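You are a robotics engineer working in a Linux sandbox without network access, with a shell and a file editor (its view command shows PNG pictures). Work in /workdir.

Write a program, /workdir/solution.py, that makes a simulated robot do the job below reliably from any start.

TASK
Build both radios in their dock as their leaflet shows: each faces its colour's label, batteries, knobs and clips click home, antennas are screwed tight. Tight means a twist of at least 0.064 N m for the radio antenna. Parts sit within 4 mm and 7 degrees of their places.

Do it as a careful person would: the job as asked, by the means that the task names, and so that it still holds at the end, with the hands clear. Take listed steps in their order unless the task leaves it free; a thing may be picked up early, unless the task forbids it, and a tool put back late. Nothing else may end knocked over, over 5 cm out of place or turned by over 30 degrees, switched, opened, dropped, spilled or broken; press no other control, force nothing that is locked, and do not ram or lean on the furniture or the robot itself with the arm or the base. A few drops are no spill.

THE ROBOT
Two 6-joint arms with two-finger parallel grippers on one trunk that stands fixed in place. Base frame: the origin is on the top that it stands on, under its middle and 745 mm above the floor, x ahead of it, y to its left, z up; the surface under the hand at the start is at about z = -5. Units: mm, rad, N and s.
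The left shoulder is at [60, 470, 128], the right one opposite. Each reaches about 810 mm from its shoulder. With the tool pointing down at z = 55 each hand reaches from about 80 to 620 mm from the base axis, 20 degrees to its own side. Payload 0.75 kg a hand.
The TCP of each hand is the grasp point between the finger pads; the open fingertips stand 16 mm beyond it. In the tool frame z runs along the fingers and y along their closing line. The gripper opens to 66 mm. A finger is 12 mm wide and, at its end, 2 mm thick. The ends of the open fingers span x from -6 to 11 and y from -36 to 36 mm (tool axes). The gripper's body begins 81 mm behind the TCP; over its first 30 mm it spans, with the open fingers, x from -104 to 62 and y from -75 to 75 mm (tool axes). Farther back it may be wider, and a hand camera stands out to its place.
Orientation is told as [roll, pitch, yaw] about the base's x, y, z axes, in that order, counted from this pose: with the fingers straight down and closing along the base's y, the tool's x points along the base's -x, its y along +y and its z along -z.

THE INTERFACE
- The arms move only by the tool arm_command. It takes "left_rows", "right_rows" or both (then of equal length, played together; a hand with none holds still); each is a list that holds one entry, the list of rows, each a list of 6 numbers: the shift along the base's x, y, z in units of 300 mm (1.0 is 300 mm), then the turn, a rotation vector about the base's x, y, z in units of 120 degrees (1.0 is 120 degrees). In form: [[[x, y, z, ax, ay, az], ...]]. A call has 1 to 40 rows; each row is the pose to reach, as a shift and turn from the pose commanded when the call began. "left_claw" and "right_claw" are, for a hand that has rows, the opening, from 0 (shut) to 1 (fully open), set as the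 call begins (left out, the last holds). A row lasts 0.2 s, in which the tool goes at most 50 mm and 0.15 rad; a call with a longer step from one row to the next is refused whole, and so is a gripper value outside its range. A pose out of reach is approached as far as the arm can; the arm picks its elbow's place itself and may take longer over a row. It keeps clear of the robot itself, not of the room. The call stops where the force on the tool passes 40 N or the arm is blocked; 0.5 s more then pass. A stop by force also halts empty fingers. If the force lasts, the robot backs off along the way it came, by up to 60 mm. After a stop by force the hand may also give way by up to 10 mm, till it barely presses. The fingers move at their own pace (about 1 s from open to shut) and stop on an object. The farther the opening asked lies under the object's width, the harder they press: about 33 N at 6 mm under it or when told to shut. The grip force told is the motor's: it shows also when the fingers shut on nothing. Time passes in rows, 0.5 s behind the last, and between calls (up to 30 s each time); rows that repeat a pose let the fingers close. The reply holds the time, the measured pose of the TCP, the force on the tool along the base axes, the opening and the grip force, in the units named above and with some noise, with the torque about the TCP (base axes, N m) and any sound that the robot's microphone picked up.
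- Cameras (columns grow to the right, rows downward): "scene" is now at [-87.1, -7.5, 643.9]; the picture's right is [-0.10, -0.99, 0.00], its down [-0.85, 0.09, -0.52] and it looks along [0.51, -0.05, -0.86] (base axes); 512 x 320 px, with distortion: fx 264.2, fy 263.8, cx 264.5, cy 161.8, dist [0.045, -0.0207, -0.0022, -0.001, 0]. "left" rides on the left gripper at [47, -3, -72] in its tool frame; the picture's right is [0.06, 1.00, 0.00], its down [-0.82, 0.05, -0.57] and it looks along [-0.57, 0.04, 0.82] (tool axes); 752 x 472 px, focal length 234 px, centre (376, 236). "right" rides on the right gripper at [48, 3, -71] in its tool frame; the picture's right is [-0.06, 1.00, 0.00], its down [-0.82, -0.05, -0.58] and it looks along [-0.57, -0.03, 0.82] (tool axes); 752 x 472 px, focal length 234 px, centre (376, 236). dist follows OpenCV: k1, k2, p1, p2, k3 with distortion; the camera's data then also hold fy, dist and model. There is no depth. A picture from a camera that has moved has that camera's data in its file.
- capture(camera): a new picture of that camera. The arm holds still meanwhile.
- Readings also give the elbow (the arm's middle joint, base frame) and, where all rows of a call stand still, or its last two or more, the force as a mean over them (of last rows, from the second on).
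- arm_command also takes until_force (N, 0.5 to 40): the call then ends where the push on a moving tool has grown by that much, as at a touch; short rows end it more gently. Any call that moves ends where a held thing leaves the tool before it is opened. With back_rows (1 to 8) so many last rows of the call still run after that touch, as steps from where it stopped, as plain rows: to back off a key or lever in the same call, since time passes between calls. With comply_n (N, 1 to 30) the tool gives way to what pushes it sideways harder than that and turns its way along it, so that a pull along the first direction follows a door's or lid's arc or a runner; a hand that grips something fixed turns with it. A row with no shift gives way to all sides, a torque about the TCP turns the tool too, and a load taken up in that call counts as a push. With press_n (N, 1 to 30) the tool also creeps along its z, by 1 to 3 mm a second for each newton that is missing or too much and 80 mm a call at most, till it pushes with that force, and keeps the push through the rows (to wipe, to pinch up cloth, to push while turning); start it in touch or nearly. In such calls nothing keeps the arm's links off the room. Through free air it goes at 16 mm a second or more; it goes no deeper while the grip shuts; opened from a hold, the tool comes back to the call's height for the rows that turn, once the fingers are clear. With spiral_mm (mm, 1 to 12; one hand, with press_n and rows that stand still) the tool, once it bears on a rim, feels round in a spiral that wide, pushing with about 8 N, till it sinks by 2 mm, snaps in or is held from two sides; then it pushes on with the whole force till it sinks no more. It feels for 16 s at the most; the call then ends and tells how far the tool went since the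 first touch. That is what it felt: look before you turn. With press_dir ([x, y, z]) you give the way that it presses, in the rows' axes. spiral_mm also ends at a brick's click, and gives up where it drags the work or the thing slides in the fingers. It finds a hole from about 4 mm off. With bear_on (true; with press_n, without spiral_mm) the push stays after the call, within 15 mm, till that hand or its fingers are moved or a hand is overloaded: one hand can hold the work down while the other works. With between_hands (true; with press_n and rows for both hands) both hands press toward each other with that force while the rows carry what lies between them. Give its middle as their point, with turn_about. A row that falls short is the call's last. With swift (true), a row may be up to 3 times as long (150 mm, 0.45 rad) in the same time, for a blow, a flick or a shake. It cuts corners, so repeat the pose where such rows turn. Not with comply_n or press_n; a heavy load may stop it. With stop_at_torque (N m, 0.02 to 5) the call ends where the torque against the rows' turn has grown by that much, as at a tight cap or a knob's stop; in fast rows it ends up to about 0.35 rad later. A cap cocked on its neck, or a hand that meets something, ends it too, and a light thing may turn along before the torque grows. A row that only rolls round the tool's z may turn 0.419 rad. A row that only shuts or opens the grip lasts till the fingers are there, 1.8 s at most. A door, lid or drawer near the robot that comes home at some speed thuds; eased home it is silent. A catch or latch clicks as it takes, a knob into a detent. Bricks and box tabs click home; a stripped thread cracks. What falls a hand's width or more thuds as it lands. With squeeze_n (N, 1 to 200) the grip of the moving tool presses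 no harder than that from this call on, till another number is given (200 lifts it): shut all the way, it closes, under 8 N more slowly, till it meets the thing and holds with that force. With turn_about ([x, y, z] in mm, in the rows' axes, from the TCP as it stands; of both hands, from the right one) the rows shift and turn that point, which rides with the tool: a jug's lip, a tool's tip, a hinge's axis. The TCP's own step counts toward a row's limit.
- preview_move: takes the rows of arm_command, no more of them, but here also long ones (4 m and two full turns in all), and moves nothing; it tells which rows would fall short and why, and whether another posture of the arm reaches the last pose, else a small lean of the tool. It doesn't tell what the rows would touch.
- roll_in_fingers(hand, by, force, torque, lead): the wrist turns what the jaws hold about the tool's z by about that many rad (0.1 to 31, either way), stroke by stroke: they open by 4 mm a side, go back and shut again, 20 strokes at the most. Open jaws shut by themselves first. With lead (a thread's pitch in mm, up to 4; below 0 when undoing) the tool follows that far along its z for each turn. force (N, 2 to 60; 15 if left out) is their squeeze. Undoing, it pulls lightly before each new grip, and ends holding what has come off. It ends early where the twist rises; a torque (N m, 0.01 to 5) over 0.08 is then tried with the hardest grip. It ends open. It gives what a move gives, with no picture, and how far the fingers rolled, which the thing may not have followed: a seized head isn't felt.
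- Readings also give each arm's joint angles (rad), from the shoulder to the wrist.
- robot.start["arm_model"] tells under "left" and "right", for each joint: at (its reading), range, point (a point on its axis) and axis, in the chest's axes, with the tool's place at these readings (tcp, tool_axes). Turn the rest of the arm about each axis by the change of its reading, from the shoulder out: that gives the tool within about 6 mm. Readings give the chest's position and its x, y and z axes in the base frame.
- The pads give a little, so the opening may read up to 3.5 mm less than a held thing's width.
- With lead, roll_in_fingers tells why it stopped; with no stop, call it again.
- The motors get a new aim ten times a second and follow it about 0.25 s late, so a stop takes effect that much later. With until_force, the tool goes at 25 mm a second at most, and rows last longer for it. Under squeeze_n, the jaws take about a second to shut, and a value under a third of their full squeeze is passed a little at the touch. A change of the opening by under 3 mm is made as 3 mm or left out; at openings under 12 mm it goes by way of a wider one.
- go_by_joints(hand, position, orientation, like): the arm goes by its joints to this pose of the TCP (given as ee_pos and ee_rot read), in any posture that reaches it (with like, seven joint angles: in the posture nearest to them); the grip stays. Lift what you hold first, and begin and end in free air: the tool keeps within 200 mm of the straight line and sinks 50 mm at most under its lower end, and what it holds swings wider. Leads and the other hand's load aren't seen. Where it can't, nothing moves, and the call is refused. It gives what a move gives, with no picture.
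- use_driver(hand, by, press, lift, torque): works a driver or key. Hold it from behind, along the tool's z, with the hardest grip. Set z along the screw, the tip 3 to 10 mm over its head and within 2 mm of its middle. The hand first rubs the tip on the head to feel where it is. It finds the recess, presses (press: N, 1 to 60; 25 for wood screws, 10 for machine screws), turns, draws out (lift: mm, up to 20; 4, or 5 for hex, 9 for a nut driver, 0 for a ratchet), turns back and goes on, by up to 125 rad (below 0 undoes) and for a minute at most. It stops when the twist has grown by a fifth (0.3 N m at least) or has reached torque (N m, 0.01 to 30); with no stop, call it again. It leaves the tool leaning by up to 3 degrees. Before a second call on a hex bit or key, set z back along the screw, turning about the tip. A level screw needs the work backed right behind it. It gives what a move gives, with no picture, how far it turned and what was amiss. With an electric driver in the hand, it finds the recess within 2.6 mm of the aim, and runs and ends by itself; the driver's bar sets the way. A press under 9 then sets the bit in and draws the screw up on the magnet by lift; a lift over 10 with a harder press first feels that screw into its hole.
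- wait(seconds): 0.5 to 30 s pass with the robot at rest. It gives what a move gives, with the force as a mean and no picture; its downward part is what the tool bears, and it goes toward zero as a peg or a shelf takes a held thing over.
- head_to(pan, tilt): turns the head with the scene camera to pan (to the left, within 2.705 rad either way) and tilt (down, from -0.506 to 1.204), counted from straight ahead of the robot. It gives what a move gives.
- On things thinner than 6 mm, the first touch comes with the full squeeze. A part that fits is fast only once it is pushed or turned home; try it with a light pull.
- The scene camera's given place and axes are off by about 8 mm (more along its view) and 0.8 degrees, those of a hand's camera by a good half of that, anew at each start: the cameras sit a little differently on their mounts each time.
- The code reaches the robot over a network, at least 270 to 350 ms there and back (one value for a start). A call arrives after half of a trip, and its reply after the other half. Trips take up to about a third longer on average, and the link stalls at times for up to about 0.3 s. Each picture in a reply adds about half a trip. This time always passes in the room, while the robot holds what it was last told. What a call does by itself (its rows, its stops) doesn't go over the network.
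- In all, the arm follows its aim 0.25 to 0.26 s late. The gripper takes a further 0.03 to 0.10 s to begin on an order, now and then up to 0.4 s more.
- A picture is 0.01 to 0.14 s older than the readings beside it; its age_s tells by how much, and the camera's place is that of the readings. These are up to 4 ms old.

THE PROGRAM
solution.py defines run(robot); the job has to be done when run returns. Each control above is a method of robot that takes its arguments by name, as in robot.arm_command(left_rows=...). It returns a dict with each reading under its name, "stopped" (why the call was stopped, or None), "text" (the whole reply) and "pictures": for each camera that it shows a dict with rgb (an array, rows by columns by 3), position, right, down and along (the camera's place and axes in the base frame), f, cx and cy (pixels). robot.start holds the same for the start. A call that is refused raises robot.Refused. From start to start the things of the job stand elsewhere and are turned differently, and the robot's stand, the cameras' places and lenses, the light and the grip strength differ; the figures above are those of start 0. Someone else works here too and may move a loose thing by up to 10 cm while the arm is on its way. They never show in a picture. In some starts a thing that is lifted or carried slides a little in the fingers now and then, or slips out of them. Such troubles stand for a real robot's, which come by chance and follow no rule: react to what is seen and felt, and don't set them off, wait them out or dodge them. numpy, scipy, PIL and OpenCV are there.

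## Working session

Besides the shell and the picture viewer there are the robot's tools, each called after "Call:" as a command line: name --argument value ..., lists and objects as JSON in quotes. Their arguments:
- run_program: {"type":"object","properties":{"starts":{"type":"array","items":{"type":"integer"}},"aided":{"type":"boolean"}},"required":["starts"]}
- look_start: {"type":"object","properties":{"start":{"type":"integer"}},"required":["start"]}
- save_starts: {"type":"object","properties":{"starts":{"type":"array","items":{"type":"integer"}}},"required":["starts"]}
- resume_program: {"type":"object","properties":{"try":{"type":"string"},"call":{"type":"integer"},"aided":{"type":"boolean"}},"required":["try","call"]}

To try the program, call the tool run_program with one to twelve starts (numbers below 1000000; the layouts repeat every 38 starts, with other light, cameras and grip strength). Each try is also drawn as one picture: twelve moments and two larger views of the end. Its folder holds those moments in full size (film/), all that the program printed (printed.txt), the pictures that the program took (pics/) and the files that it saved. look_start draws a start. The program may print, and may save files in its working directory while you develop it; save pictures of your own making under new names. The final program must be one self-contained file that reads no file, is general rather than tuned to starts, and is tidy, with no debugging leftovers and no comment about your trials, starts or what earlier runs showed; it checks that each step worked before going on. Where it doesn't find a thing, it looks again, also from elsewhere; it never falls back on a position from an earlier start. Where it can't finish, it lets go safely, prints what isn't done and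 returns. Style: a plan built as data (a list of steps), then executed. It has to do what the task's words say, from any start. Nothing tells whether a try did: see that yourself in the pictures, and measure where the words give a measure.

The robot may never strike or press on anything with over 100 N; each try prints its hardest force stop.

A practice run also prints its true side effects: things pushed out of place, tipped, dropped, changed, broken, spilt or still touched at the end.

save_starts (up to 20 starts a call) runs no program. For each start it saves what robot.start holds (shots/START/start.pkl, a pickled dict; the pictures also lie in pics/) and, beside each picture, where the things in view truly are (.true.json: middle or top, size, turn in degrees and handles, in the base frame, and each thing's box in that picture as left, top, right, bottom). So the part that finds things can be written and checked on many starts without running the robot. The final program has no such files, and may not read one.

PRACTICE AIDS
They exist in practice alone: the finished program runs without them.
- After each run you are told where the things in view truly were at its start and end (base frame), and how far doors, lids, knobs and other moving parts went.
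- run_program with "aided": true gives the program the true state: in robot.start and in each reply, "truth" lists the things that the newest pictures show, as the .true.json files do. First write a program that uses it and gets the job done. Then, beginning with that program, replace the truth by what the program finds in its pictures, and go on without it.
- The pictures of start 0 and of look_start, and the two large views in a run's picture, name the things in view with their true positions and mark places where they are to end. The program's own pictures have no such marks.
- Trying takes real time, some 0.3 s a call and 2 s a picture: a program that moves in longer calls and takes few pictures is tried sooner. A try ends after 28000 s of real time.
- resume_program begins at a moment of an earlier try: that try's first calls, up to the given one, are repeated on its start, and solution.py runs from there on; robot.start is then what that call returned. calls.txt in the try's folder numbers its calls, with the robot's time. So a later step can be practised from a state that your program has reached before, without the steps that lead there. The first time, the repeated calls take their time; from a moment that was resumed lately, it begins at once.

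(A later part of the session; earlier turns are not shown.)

```bash
cd /workdir && wc -l src/*.py && cat src/a_*.py src/b_*.py src/c_*.py
```

```text
  203 src/a_geometry.py
  119 src/b_shapes.py
  214 src/c_vision.py
  231 src/d_arm.py
  141 src/e_room.py
  234 src/f_finding.py
  319 src/g_bench.py
  140 src/h_planning.py
  226 src/i_skills.py
  102 src/j_job.py
 1929 total
"""Builds the two radios in their dock.

Everything is reckoned in the dock's frame: the origin is under the dock's middle on the board,
x runs from the yellow to the blue label, y away from the labels and z up. Lengths are in mm.
"""
import itertools
from collections import Counter, namedtuple
from contextlib import suppress
from functools import cached_property

import cv2
import numpy as np
from scipy import ndimage
from scipy.spatial import ConvexHull
from scipy.spatial.transform import Rotation


class Setback(Exception):
    """A step did not work out; it may be tried again after another look."""


# ---------------------------------------------------------------- poses (4 x 4, also in stacks)

DEG = np.pi / 180
X, Y, Z = np.eye(3)
DICE = np.random.default_rng(0)


def length(v):
    return np.linalg.norm(v, axis=-1)


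def unit(v):
    return v / np.maximum(length(v), 1e-9)[..., None]


def rot(vector):
    vector = np.array(vector, float)
    return Rotation.from_rotvec(vector.reshape(-1, 3)).as_matrix().reshape(vector.shape + (3,))


def rotvec(matrix):
    return Rotation.from_matrix(matrix.reshape(-1, 3, 3)).as_rotvec().reshape(matrix.shape[:-1])


def pose(place=(0, 0, 0), turn=np.eye(3)):
    stack = np.broadcast_shapes(np.shape(place)[:-1], np.shape(turn)[:-2])
    result = np.zeros(stack + (4, 4))
    result[..., :3, :3], result[..., :3, 3], result[..., 3, 3] = turn, place, 1
    return result


def spin(vector):
    return pose(turn=rot(vector))


def inv(frame):
    back = frame[..., :3, :3].swapaxes(-1, -2)
    return pose(-(back @ frame[..., :3, 3:])[..., 0], back)


def carry(frame, points):
    """Points given in the frame (or in each of a stack of frames), in the outer axes."""
    shift = frame[:3, 3] if frame.ndim == 2 else frame[..., None, :3, 3]
    return np.asarray(points, float) @ frame[..., :3, :3].swapaxes(-1, -2) + shift


def moved(frame, step):
    """The frame shifted by step[:3] and turned about its own origin by step[3:], along the outer axes."""
    return pose(frame[..., :3, 3] + step[..., :3], rot(step[..., 3:]) @ frame[..., :3, :3])


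def change(start, end):
    """The step with which moved() leads from start to end."""
    turn = end[..., :3, :3] @ start[..., :3, :3].swapaxes(-1, -2)
    return np.concatenate([end[..., :3, 3] - start[..., :3, 3], rotvec(turn)], -1)


def swing(a, b):
    """The shortest turn that takes direction a to direction b."""
    axis = np.cross(a, b)
    return unit(axis) * np.arctan2(length(axis), np.dot(a, b))


def doubt(shift, turn):
    """The covariance of a step, from its spreads in mm and in degrees."""
    return np.diag(np.r_[np.ones(3) * shift, np.ones(3) * turn * DEG] ** 2)


# ---------------------------------------------------------------- solids

# Each ink is the mix of red, green and blue that is higher inside an outline than outside.
NONE, DARK, LIGHT, YELLOW, BLUE, RED, GREY = range(7)
INKS = np.array([[0, 0, 0], [-.33, -.34, -.33], [.33, .34, .33], [.5, .5, -1], [-1, 0, 1],
                 [1, -.5, -.5], [.33, .34, .33]], np.float32)


class Solid:
    """A convex piece: the hull of some corners, grown by a rounding."""

    def __init__(self, corners, ink=NONE, rounding=0.0, spacing=2.5):
        self.corners, self.ink, self.rounding, self.spacing = np.array(corners, float), ink, rounding, spacing
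        hull = ConvexHull(self.corners)
        planes = hull.equations[np.unique(hull.equations.round(3) + 0.0, axis=0, return_index=True)[1]]
        self.normals, self.offsets = planes[:, :3], planes[:, 3] - rounding
        edges = {}
        for i, near in enumerate(hull.neighbors):
            for j in near:
                one, other = hull.equations[i, :3], hull.equations[j, :3]
                if i < j and one @ other < 0.9999:
                    edges[tuple(sorted(set(hull.simplices[i]) & set(hull.simplices[j])))] = one, other
        samples = []
        for (i, j), (one, other) in sorted(edges.items()):
            a, run = self.corners[i], self.corners[j] - self.corners[i]
            count = int(length(run) / spacing + 0.73)
            samples += [(a + run * (k + .5) / count, run / count, one, other) for k in range(count)]
        self.samples = np.array(samples).reshape(-1, 4, 3)

    def distance(self, columns):
        return (self.normals @ columns + self.offsets[:, None]).max(0)

    def entry(self, eye, points):
        """At what share of the way from the eye to each point the piece begins (inf: missed)."""
        slope, height = (points - eye) @ self.normals.T, self.normals @ eye + self.offsets
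        cut = -height / np.where(np.abs(slope) < 1e-9, 1e-9, slope)
        near, far = np.where(slope < 0, cut, 0).max(1), np.where(slope >= 0, cut, np.inf).min(1)
        return np.where(near < far, near, np.inf)

    def outline(self, eye):
        """Points of the outline as seen from the eye, the way out of it at each, and the angle that each spans."""
        point, run, one, other = self.samples.transpose(1, 0, 2)
        ray = point - eye
        rim = ((ray * one).sum(1) + self.rounding) * ((ray * other).sum(1) + self.rounding) < 0
        across = np.cross(run[rim], ray[rim])
        out = unit(across) * np.sign((across * (one + other)[rim]).sum(1))[:, None]
        return point[rim] + self.rounding * out, out, length(across) / length(ray[rim]) ** 2


def box(x, y, z, ink=NONE, rounding=0.0, spacing=2.5):
    spans = [(min(span) + rounding, max(span) - rounding) for span in (x, y, z)]
    return Solid(list(itertools.product(*spans)), ink, rounding, spacing)


def lathe(x, y, rings, ink=NONE, rounding=0.0, spacing=2.0, sides=20):
    """An upright round piece; rings are (height, radius)."""
    angles = (np.arange(sides) + .5) * 2 * np.pi / sides
    low, high = rings[0][0] + rounding, rings[-1][0] - rounding
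    return Solid([(x + (r - rounding) * np.cos(a), y + (r - rounding) * np.sin(a), np.clip(z, low, high))
                  for z, r in rings for a in angles], ink, rounding, spacing)


class Shape:
    """Solids that form one rigid thing, with points spread over its edges."""

    def __init__(self, *solids):
        self.solids = solids
        rims = np.vstack([s.samples[:, 0] + s.rounding * unit(s.samples[:, 2] + s.samples[:, 3]) for s in solids])
        self.points = rims[np.unique(np.round(rims / 4.5), axis=0, return_index=True)[1]]
        self.low = np.min([s.corners.min(0) - s.rounding for s in solids], 0)
        self.high = np.max([s.corners.max(0) + s.rounding for s in solids], 0)
        self.middle, self.radius = (self.low + self.high) / 2, length(self.high - self.low) / 2

    def joined(self, other, place):
        return Shape(*self.solids, *[Solid(s.corners + place, s.ink, s.rounding, s.spacing) for s in other.solids])


class Thing:
    """A shape at a pose."""

    def __init__(self, shape, frame=np.eye(4)):
        self.shape, self.pose = shape, frame

    @property
    def middle(self):
        return carry(self.pose, self.shape.middle)

    def distance(self, points, within=np.inf):
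        """How far the points are from the thing; beyond `within` a lower bound will do."""
        back, half = inv(self.pose), (self.shape.high - self.shape.low)[:, None] / 2
        local = back[:3, :3] @ np.reshape(points, (-1, 3)).T + back[:3, 3:]
        bound = np.sqrt((np.maximum(np.abs(local - self.shape.middle[:, None]) - half, 0) ** 2).sum(0))
        near = np.flatnonzero(bound <= within)
        exact = np.min([solid.distance(local[:, near]) for solid in self.shape.solids], 0)
        bound[near] = np.where(bound[near] > 0, np.maximum(exact, bound[near]), exact)
        return bound.reshape(np.shape(points)[:-1])

    def meets(self, eye, points):
        """For each solid: which rays from the eye through the points pass near, its ink and its entry on them."""
        ray, centre = unit(points - eye), self.middle - eye
        near = np.flatnonzero(centre @ centre - np.maximum(ray @ centre, 0) ** 2 < self.shape.radius ** 2)
        if len(near):
            back = inv(self.pose)
            eye, local = carry(back, eye), carry(back, points[near])
            for solid in self.shape.solids:
                yield near, solid.ink, solid.entry(eye, local)


def in_sight(eye, point, things):
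    return all(entry[0] > 1 for thing in things for _, _, entry in thing.meets(eye, point[None]))


def trace(*what):  # DEBUG
    print(*["(" + " ".join("%g" % (round(x, 1) + 0) for x in w) + ")" if isinstance(w, np.ndarray) else round(w, 2) if isinstance(w, float) else w for w in what], file=open("trace.txt", "a"))  # DEBUG


# ---------------------------------------------------------------- the things of the job

TABLE_Z = -10.0
DOCK_TOP, POCKET_Z = 42.0, 20.0
SIDES = (-1, 1)

DOCK = Thing(Shape(
    box((-100, 100), (-55, 55), (0, DOCK_TOP), DARK, 2, 4),
    box((-78, -22), (-49, -30), (42.1, 42.3), YELLOW), box((22, 78), (-49, -30), (42.1, 42.3), BLUE),
    *[box((s * 20.5, s * 79.5), (-21.5, 21.5), (42, 42.05), DARK) for s in SIDES]))
BOARD = Thing(Shape(box((-380, 380), (-110, 130), (-.6, -.5), LIGHT, 0, 8),
                    box((-379.5, 379.5), (-109.5, 129.5), (TABLE_Z, -.7), spacing=50)))
BOARD_RIM = Thing(Shape(*[box((s * 379, s * 380), (-110, 130), (TABLE_Z, 0), spacing=50) for s in SIDES],
                        *[box((-380, 380), (y - .5, y + .5), (TABLE_Z, 0), spacing=50) for y in (-110, 130)]))
STANDS = [Thing(shape, pose((s * x, y, 0))) for s in SIDES for x, y, shape in (
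    (270, 70, Shape(*[box((-20, 20), (k * 9, k * 13), (0, 18), GREY, .5) for k in SIDES])),
    (325, -30, Shape(box((-12, 12), (-8, 8), (0, 62), GREY, 1))),
    (345, 70, Shape(lathe(0, 0, [(0, 12), (10, 12)], GREY))))]
FIXTURES = [DOCK, BOARD] + STANDS
SHEET = np.array([(-210, -92, 1), (210, -92, 1), (210, 43, 265), (-210, 43, 265)], float)
LEAFLET = Shape(Solid([*SHEET - 4 * Y, (-210, 96, 0), (210, 96, 0)], spacing=50))


def body_shape(ink):
    """A radio's body, from the middle of its underside; the screen looks along -y."""
    return Shape(box((-28, 28), (-20, 2), (0, 110), ink, 4), box((-28, 28), (-8, 20), (0, 26), ink, 3.6),
                 *[box((s * 25, s * 28), (-2, 13.6), (22, 84.5), ink, .5) for s in SIDES],
                 *[lathe(x, -9, [(110, 3), (118, 3)], sides=8) for x in (-19.3, 0, 19.3)],
                 box((-22, 22), (-20.3, -20.1), (37, 102), DARK), box((-28.3, -28.1), (-15, -3), (58, 90), DARK))


BATTERY = Shape(box((-24, 24), (-8, 8), (0, 78), DARK, 2), box((-17, 17), (8.1, 8.3), (20, 50), LIGHT))
CLIP = Shape(box((-15, 15), (-10.5, 10.5), (55, 68), DARK, 1.8), box((-12, 12), (7.6, 10.5), (0, 56), DARK, .4))
GREY_KNOB = Shape(lathe(0, 0, [(0, 7.4), (22, 7.4)], GREY, 1.2, 1.2))
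RED_KNOB = Shape(lathe(0, 0, [(0, 7.1), (17, 7.1)], RED, 1, 1.2))
ANTENNA = Shape(lathe(0, 0, [(0, 7.5), (46, 7.5), (55, 5.5)], DARK), lathe(0, 0, [(53, 5.5), (85, 5)], DARK, 1))


def finger_pieces(sections, side, ink=NONE, spacing=4.0):
    """Solids between cross-sections (z, x from, x to, y from, y to); y counts outward from the pad."""
    rings = [[(x, side * y, z) for x in (x0, x1) for y in (y0, y1)] for z, x0, x1, y0, y1 in sections]
    return [Solid(a + b, ink, 0, spacing) for a, b in zip(rings, rings[1:])]


FINGER_TIP = [(16, -1.47, 8.37, 0, 1.88), (-15, -12.67, 14.62, 3.09, 15.43)]
FINGER_ROOT = [(-14, -12.67, 14.62, 2.8, 15.43), (-35, -27, 22, 4, 25), (-45, -31, 29, 5, 28),
               (-56, -31, 29, 5.5, 29), (-72, -22, 22, 5.5, 30)]
FINGERS = [Shape(*finger_pieces(FINGER_TIP, s, DARK, 1), *finger_pieces(FINGER_ROOT, s, spacing=12)) for s in SIDES]
OPEN = 66.0


def fingers_at(tool, gap):
    return [Thing(shape, tool @ pose(Y * s * gap / 2)) for s, shape in zip(SIDES, FINGERS)]


# ---------------------------------------------------------------- kinds of parts and ways to hold them

PAD_X, TIP_Z = 3.5, 16.0  # the middle of the pads and the fingers' ends, in the tool's frame
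PINCH = np.array([PAD_X, 0, 12])
Grip = namedtuple("Grip", "pose width opening cost")
SHUT = Grip(None, 0, 0, 0)


class Kind:
    """A kind of part; its rests are the tilts about x, in degrees, at which it can be put down."""

    def __init__(self, name, shape, ink, is_round, rests, holds):
        self.name, self.shape, self.ink, self.round, self.rests, self.grips = name, shape, ink, is_round, rests, holds
        self.footprint = np.prod(sorted(shape.high - shape.low)[:2])


TILTS = [0, 180] + [s * t for s in SIDES for t in (15, 30, 38, 45, 52, 60, 75, 90, 105, 120, 135, 150)]


def grips(across, width, points, fits, cost=0.0, tilts=TILTS, way=-Z):
    """Tool poses in a part's frame that pinch it at these points, coming this way or tilted away from it.

    Each fit tells how far the fingertips pass the point, and how much wider than the part they open.
    """
    found = []
    for (k, point), tilt, (n, (depth, play)), s in itertools.product(enumerate(points), tilts, enumerate(fits), SIDES):
        along = rot(across * tilt * DEG) @ way
        turn = np.stack([np.cross(s * across, along), s * across, along], 1)
        tool = pose(point - turn @ (PAD_X, 0, TIP_Z - depth), turn)
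        found.append(Grip(tool, width, min(width + play, OPEN), cost + .5 * k + 1.5 * n))
    return found


DEEP, SHALLOW = [(7, 12), (3, 12), (2, 6)], [(6, 12), (3, 12), (.5, 12), (.5, 6)]
BODY_GRIPS = (grips(Y, 22, [(0, -9, 94), (0, -9, 60), (0, -9, 103)], [(18, 12), (7, 12)])
              + grips(X, 56, [(0, -9, 97), (0, -7, 50), (0, 0, 16)], [(6, 12)], 1))
YELLOW_BODY = Kind("yellow body", body_shape(YELLOW), YELLOW, False, (0, 96, -90), BODY_GRIPS)
BLUE_BODY = Kind("blue body", body_shape(BLUE), BLUE, False, (0, 96, -90), BODY_GRIPS)
BATTERIES = Kind("battery", BATTERY, DARK, False, (0, 90, -90),
                 grips(X, 48, [(0, 0, 66), (0, 0, 39), (0, 0, 10)], DEEP) + grips(Y, 16, [(0, 0, 64)], DEEP[:1], 1)
                 + grips(X, 48, [(0, 3.5, 72), (0, 5.5, 72)], DEEP[:2], 0, [0]))
CLIPS = Kind("clip", CLIP, DARK, False, (72, -90),
             grips(X, 30, [(0, 0, 61.5), (0, 5, 61.5)], [(13, 12)] + DEEP) + grips(Y, 21, [(0, 0, 61.5)], DEEP[:1], 1)
             + grips(X, 24, [(0, 9, 38), (0, 9, 20)], SHALLOW[1::2], 4, [s * t for s in SIDES for t in (45, 70, 95)]))
GREY_KNOBS = Kind("grey knob", GREY_KNOB, GREY, True, (0, 90, -90),
                  grips(X, 14.8, [(0, 0, 11), (0, 0, 15)], SHALLOW) + grips(Z, 22, [(0, 0, 11)], SHALLOW, 1, [0], -Y))
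RED_KNOBS = Kind("red knob", RED_KNOB, RED, True, (0, 90, -90),
                 grips(X, 14.2, [(0, 0, 10)], SHALLOW) + grips(Z, 17, [(0, 0, 8.5)], SHALLOW, 1, [0], -Y))
ANTENNAS = Kind("antenna", ANTENNA, DARK, True, (0, 90, -90), grips(X, 15, [(0, 0, 38)], SHALLOW))
KNOBS = GREY_KNOBS, RED_KNOBS


class Part(Thing):
    """A thing to be built in, with the views that show it where it is now."""

    def __init__(self, kind, frame, views=()):
        super().__init__(kind.shape, frame)
        self.kind, self.views, self.doubtful = kind, list(views), False

    def flip(self, axis):
        self.pose = self.pose @ pose(self.shape.middle, rot(axis * np.pi)) @ pose(-self.shape.middle)
        return self


# ---------------------------------------------------------------- pictures and outlines

def camera_pose(picture):
    turn = np.stack([picture["right"], picture["down"], picture["along"]], 1)
    return pose(picture["position"], rot(rotvec(turn)))


def sample(image, pixels, smooth=True, outside=None):
    """The image's values at these pixels (an array of any shape whose last axis is column, row)."""
    flat = pixels.reshape(-1, 2).astype(np.float32)
    rows = np.pad(flat, ((0, 1024 - len(flat) % 1024), (0, 0))).reshape(-1, 1024, 2)
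    border = dict(borderMode=cv2.BORDER_REPLICATE) if outside is None else dict(borderValue=(outside,) * 4)
    values = cv2.remap(image, np.clip(rows, -9, 9999), None, int(smooth), **border)
    return values.reshape((-1,) + image.shape[2:])[:len(flat)].reshape(pixels.shape[:-1] + image.shape[2:])


class View:
    """A picture without distortion, and the pose of the camera that took it."""

    def __init__(self, picture, frame):
        self.rgb, self.f, self.pose = np.ascontiguousarray(picture["rgb"], np.uint8), picture["f"], frame
        self.centre = np.array([picture["cx"], picture["cy"]]) - .5
        if "dist" in picture:
            lens = np.array([[self.f, 0, self.centre[0]], [0, picture["fy"], self.centre[1]], [0, 0, 1]])
            plain = lens.copy()
            plain[1, 1] = self.f
            self.rgb = cv2.undistort(self.rgb, lens, np.array(picture["dist"], float), None, plain)
        self.blind, self.blurred = np.zeros(self.rgb.shape[:2], np.uint8), {}

    @property
    def eye(self):
        return self.pose[:3, 3]

    def project(self, points):
        local = carry(inv(self.pose), points)
        return self.f * local[..., :2] / np.maximum(local[..., 2:], 1e-3) + self.centre

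    def on_level(self, pixels, height):
        """Where the rays of these pixels meet the level plane at that height."""
        rays = np.c_[(pixels - self.centre) / self.f, np.ones(len(pixels))] @ self.pose[:3, :3].T
        return self.eye + rays * (height - self.eye[2]) / rays[:, 2:]

    def shows(self, points):
        return sample(self.blind, self.project(points), False, 1) == 0

    def cover(self, things, margin=0):
        """The mask of the pixels that the things take up, widened by a margin."""
        mask = np.zeros_like(self.blind)
        for thing in things:
            eye = carry(inv(thing.pose), self.eye)
            for solid in thing.shape.solids:
                points = carry(thing.pose, np.vstack([solid.corners, solid.outline(eye)[0]]))
                points = points[(points - self.eye) @ self.pose[:3, 2] > 5]
                if len(points) > 2:
                    corners = cv2.convexHull(np.round(self.project(points) * 4).astype(np.int32))
                    cv2.fillConvexPoly(mask, corners, 1, shift=2)
        return cv2.dilate(mask, np.ones((2 * margin + 1,) * 2, np.uint8))

    def outline(self, thing, others=()):
        """The visible points of a thing's outline, the way out of it at each, their inks and their weights."""
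        eye, solids = carry(inv(thing.pose), self.eye), thing.shape.solids
        rims = {k: solid.outline(eye) for k, solid in enumerate(solids) if solid.ink != NONE}
        owner = np.concatenate([np.full(len(rim[0]), k) for k, rim in rims.items()])
        points, out, spans = (np.concatenate(column) for column in zip(*rims.values()))
        points, out = carry(thing.pose, points), out @ thing.pose[:3, :3].T
        inks = np.array([solid.ink for solid in solids])[owner]
        is_print = np.array([np.ptp(solid.corners, axis=0).min() < .3 for solid in solids])[owner]
        beside, first, behind = points + out * np.where(is_print, 0, .3)[:, None], np.full(len(inks), np.inf), 0 * inks
        for other in dict.fromkeys([thing, *others]):
            for k, (near, ink, entry) in enumerate(other.meets(self.eye, beside)):
                closer = (entry < first[near]) & ((other is not thing) | (owner[near] != k))
                first[near[closer]], behind[near[closer]] = entry[closer], ink
        seen = self.shows(points) & (first > .998)
        weight = np.minimum(spans * self.f / 3, 2) * np.where((behind == inks) & ~is_print, .2, 1)
        return points[seen], out[seen], inks[seen], weight[seen]

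    def outlines(self, things, others=()):
        return [np.concatenate(column) for column in zip(*[self.outline(t, [*things, *others]) for t in things])]

    def contrast(self, pixels, out, inks, blur):
        """How well (-1 to 1) the picture, blurred by so many pixels, shows outline points at these pixels."""
        if blur not in self.blurred:
            self.blurred[blur] = cv2.GaussianBlur(self.rgb, (0, 0), blur * .6)
        normal, seen = unit((out @ self.pose[:3, :3])[:, :2]), sample(self.blind, pixels, False, 1) == 0
        if GREY in inks:
            return self.relief(pixels, normal) * seen
        inner, outer = (sample(self.blurred[blur], pixels + s * blur * normal).astype(np.float32) for s in SIDES)
        drop = np.einsum("...ij,ij->...i", inner - outer, INKS[inks]) / ((inner + outer) @ INKS[LIGHT] / 2 + 15)
        return np.tanh(2.5 * drop) * seen

    def relief(self, pixels, normal):
        """The contrast of a grey knob: it has a sharp rim, a shadow all round and an even tone."""
        far_in, inner, outer, shade, far_out, clear = (sample(self.tone, pixels + k * normal) for k in (-3, -1, 1, 2, 3, 6))
        middle = sample(self.tone, (pixels + 2 * pixels.mean(-2, keepdims=True)) / 3).mean(-1, keepdims=True)
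        sharp = np.tanh(60 * np.abs(inner - outer - (far_in - far_out) / 3))
        return .67 * sharp + .33 * np.tanh(80 * (clear - shade)) - .3 * (np.abs(far_in - middle) > .4)

    @cached_property
    def tone(self):
        return np.log(cv2.GaussianBlur(self.rgb @ INKS[LIGHT], (0, 0), .7) + 15)

    @cached_property
    def white(self):
        """The colour of the bright ground."""
        return np.median(self.rgb[self.tone >= np.percentile(self.tone[self.blind == 0], 70)], 0).astype(np.float32)

    def edges(self, points, out, inks, reach):
        """The picture's edges across each outline point: how many pixels beyond it, and how clear (0 to 1)."""
        normal = unit((out @ self.pose[:3, :3])[:, :2])[:, None]
        steps = np.arange(-reach - 2, reach + 2.1, .5)
        pixels = self.project(points)[:, None] + normal * steps[:, None]
        colours = np.mean([sample(self.rgb, pixels + n * normal[..., ::-1] * (-1, 1)) for n in (-1, 0, 1)], 0, np.float32)
        fall, light = colours[:, 1:-5] - colours[:, 5:-1], colours @ INKS[LIGHT]
        drop = (fall @ INKS[inks][..., None])[..., 0]
        drop[inks == GREY] = 1.5 * length(fall[inks == GREY])
        before, at, after = drop[:, :-2], drop[:, 1:-1], drop[:, 2:]
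        peak = (at >= before) & (at > after) & (sample(self.blind, pixels[:, 4:-4], False, 1) == 0)
        offsets = steps[4:-4] + np.clip((before - after) / np.minimum(before - 2 * at + after, -1e-6), -1, 1) / 4
        glare = .9 * (light[:, 8:] - light[:, :-8]) / (light[:, 8:] + light[:, :-8] + 1)  # light spreads into dark
        return offsets + glare, peak * np.tanh(np.maximum(at / (light[:, 4:-4] + 15) - .04, 0) / .25)

    def gains(self, points, out, pivot):
        """By how many pixels each outline point moves outward with a step about the pivot."""
        depth = (points - self.eye) @ self.pose[:3, 2]
        gain = out * (self.f / depth / length((out @ self.pose[:3, :3])[:, :2]))[:, None]
        return np.c_[gain, np.cross(points - pivot, gain)]

    def pull(self, outline, pivot, reach):
        """Normal equations (6 x 7) for the step about the pivot that lays an outline on the picture's edges."""
        points, out, inks, weight = outline
        if not len(points):
            return np.zeros((6, 7))
        offsets, clear = self.edges(points, out, inks, reach)
        best = np.arange(len(points)), (clear * np.exp(-.5 * (offsets / reach) ** 2)).argmax(1)
        rows, scale = self.gains(points, out, pivot), max(reach / 3.5, .6)
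        weight = weight * clear[best] / (1 + (offsets[best] / scale) ** 2) ** 2 / (2 * scale) ** 2
        return (rows * weight[:, None]).T @ np.c_[rows, offsets[best]]

    def ballot(self, outline, pivot, reach):
        """A function that tells, for many steps about the pivot, how much of the outline comes to lie on edges."""
        points, out, inks, weight = outline
        clear, rows = self.edges(points, out, inks, reach)[1] ** .7, self.gains(points, out, pivot)

        def count(steps, slack):
            bell = -np.linspace(-1, 1, int(4 * slack) + 1) ** 2
            table = np.pad(ndimage.grey_dilation(clear, structure=bell[None]), ((0, 0), (1, 1)), constant_values=.1)
            cells = np.clip((2 * (steps @ rows.T + reach) + 1.5).astype(int), 0, table.shape[1] - 1)
            return table[np.arange(len(rows)), cells] @ weight

        return count

    def support(self, outline):
        """How much of the outline lies on an edge of the picture, and how much there is of it."""
        *marks, weight = outline
        if not len(weight):
            return np.zeros(2)
        offsets, clear = self.edges(*marks, 2)
        return np.array([weight @ (np.clip(1.8 - np.abs(offsets), 0, 1) * (clear > .1)).max(1), weight.sum()])


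def share_of(support):
    return support[0] / max(support[1], 5)


def settle(frame, pull, reaches, spread, prior=None):
    """Moves a pose onto the pictures' edges; pull(pose, reach) gives the normal equations."""
    prior, stiffness = frame if prior is None else prior, np.linalg.inv(spread)
    for reach in reaches:
        system = pull(frame, reach)
        frame = moved(frame, np.linalg.solve(system[:, :6] + stiffness, system[:, 6] + stiffness @ change(frame, prior)))
    return frame


def hunt(frame, spread, merit, rounds, count=400):
    """Random search that narrows in on the pose of highest merit(poses, round)."""
    mean = np.zeros(6)
    for stage in rounds:
        steps = mean + DICE.standard_normal((count, 6)) @ np.linalg.cholesky(spread + doubt(.01, .001)).T
        best = steps[np.argsort(-merit(moved(frame, steps), stage))[:count // 16]]
        mean, spread = best.mean(0), 1.2 * np.cov(best.T) + .05 * spread
    return moved(frame, mean)


def fixture_pull(view, others, reach):
    system = view.pull(view.outlines(FIXTURES, others), view.eye, reach)
    system[:, 6] *= -1
    return system


def locate_camera(view, spread, others=()):
    """Finds a view's pose from the dock and the board; returns the share of their outline that fits."""
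    prior = view.pose
    points, out, inks, _ = view.outlines([DOCK, BOARD], others)
    chosen = DICE.permutation(np.flatnonzero(length(points - view.eye) < 2 * view.eye[2] + 100))[:400]
    if len(chosen) < 20:
        return 0.0
    points, out, inks = points[chosen], out[chosen], inks[chosen]

    def seen_from(frames):
        return view.project(carry(prior @ inv(frames), points))

    def merit(frames, blur):
        return view.contrast(seen_from(frames), out, inks, blur).mean(1)

    def pull(frame, reach):
        view.pose = frame
        return fixture_pull(view, others, reach)

    scatter = np.median(length(seen_from(moved(prior, DICE.multivariate_normal(np.zeros(6), spread, 30))).std(0)))
    start = hunt(prior, spread, merit, (7, 7, 5, 5, 4, 3, 2), 600) if scatter > 2.5 else prior
    view.pose = settle(start, pull, (7, 5, 3, 2, 2) if scatter > 1 else (5, 3, 2), spread, prior)
    return share_of(view.support(view.outlines([DOCK, BOARD], others)))
```

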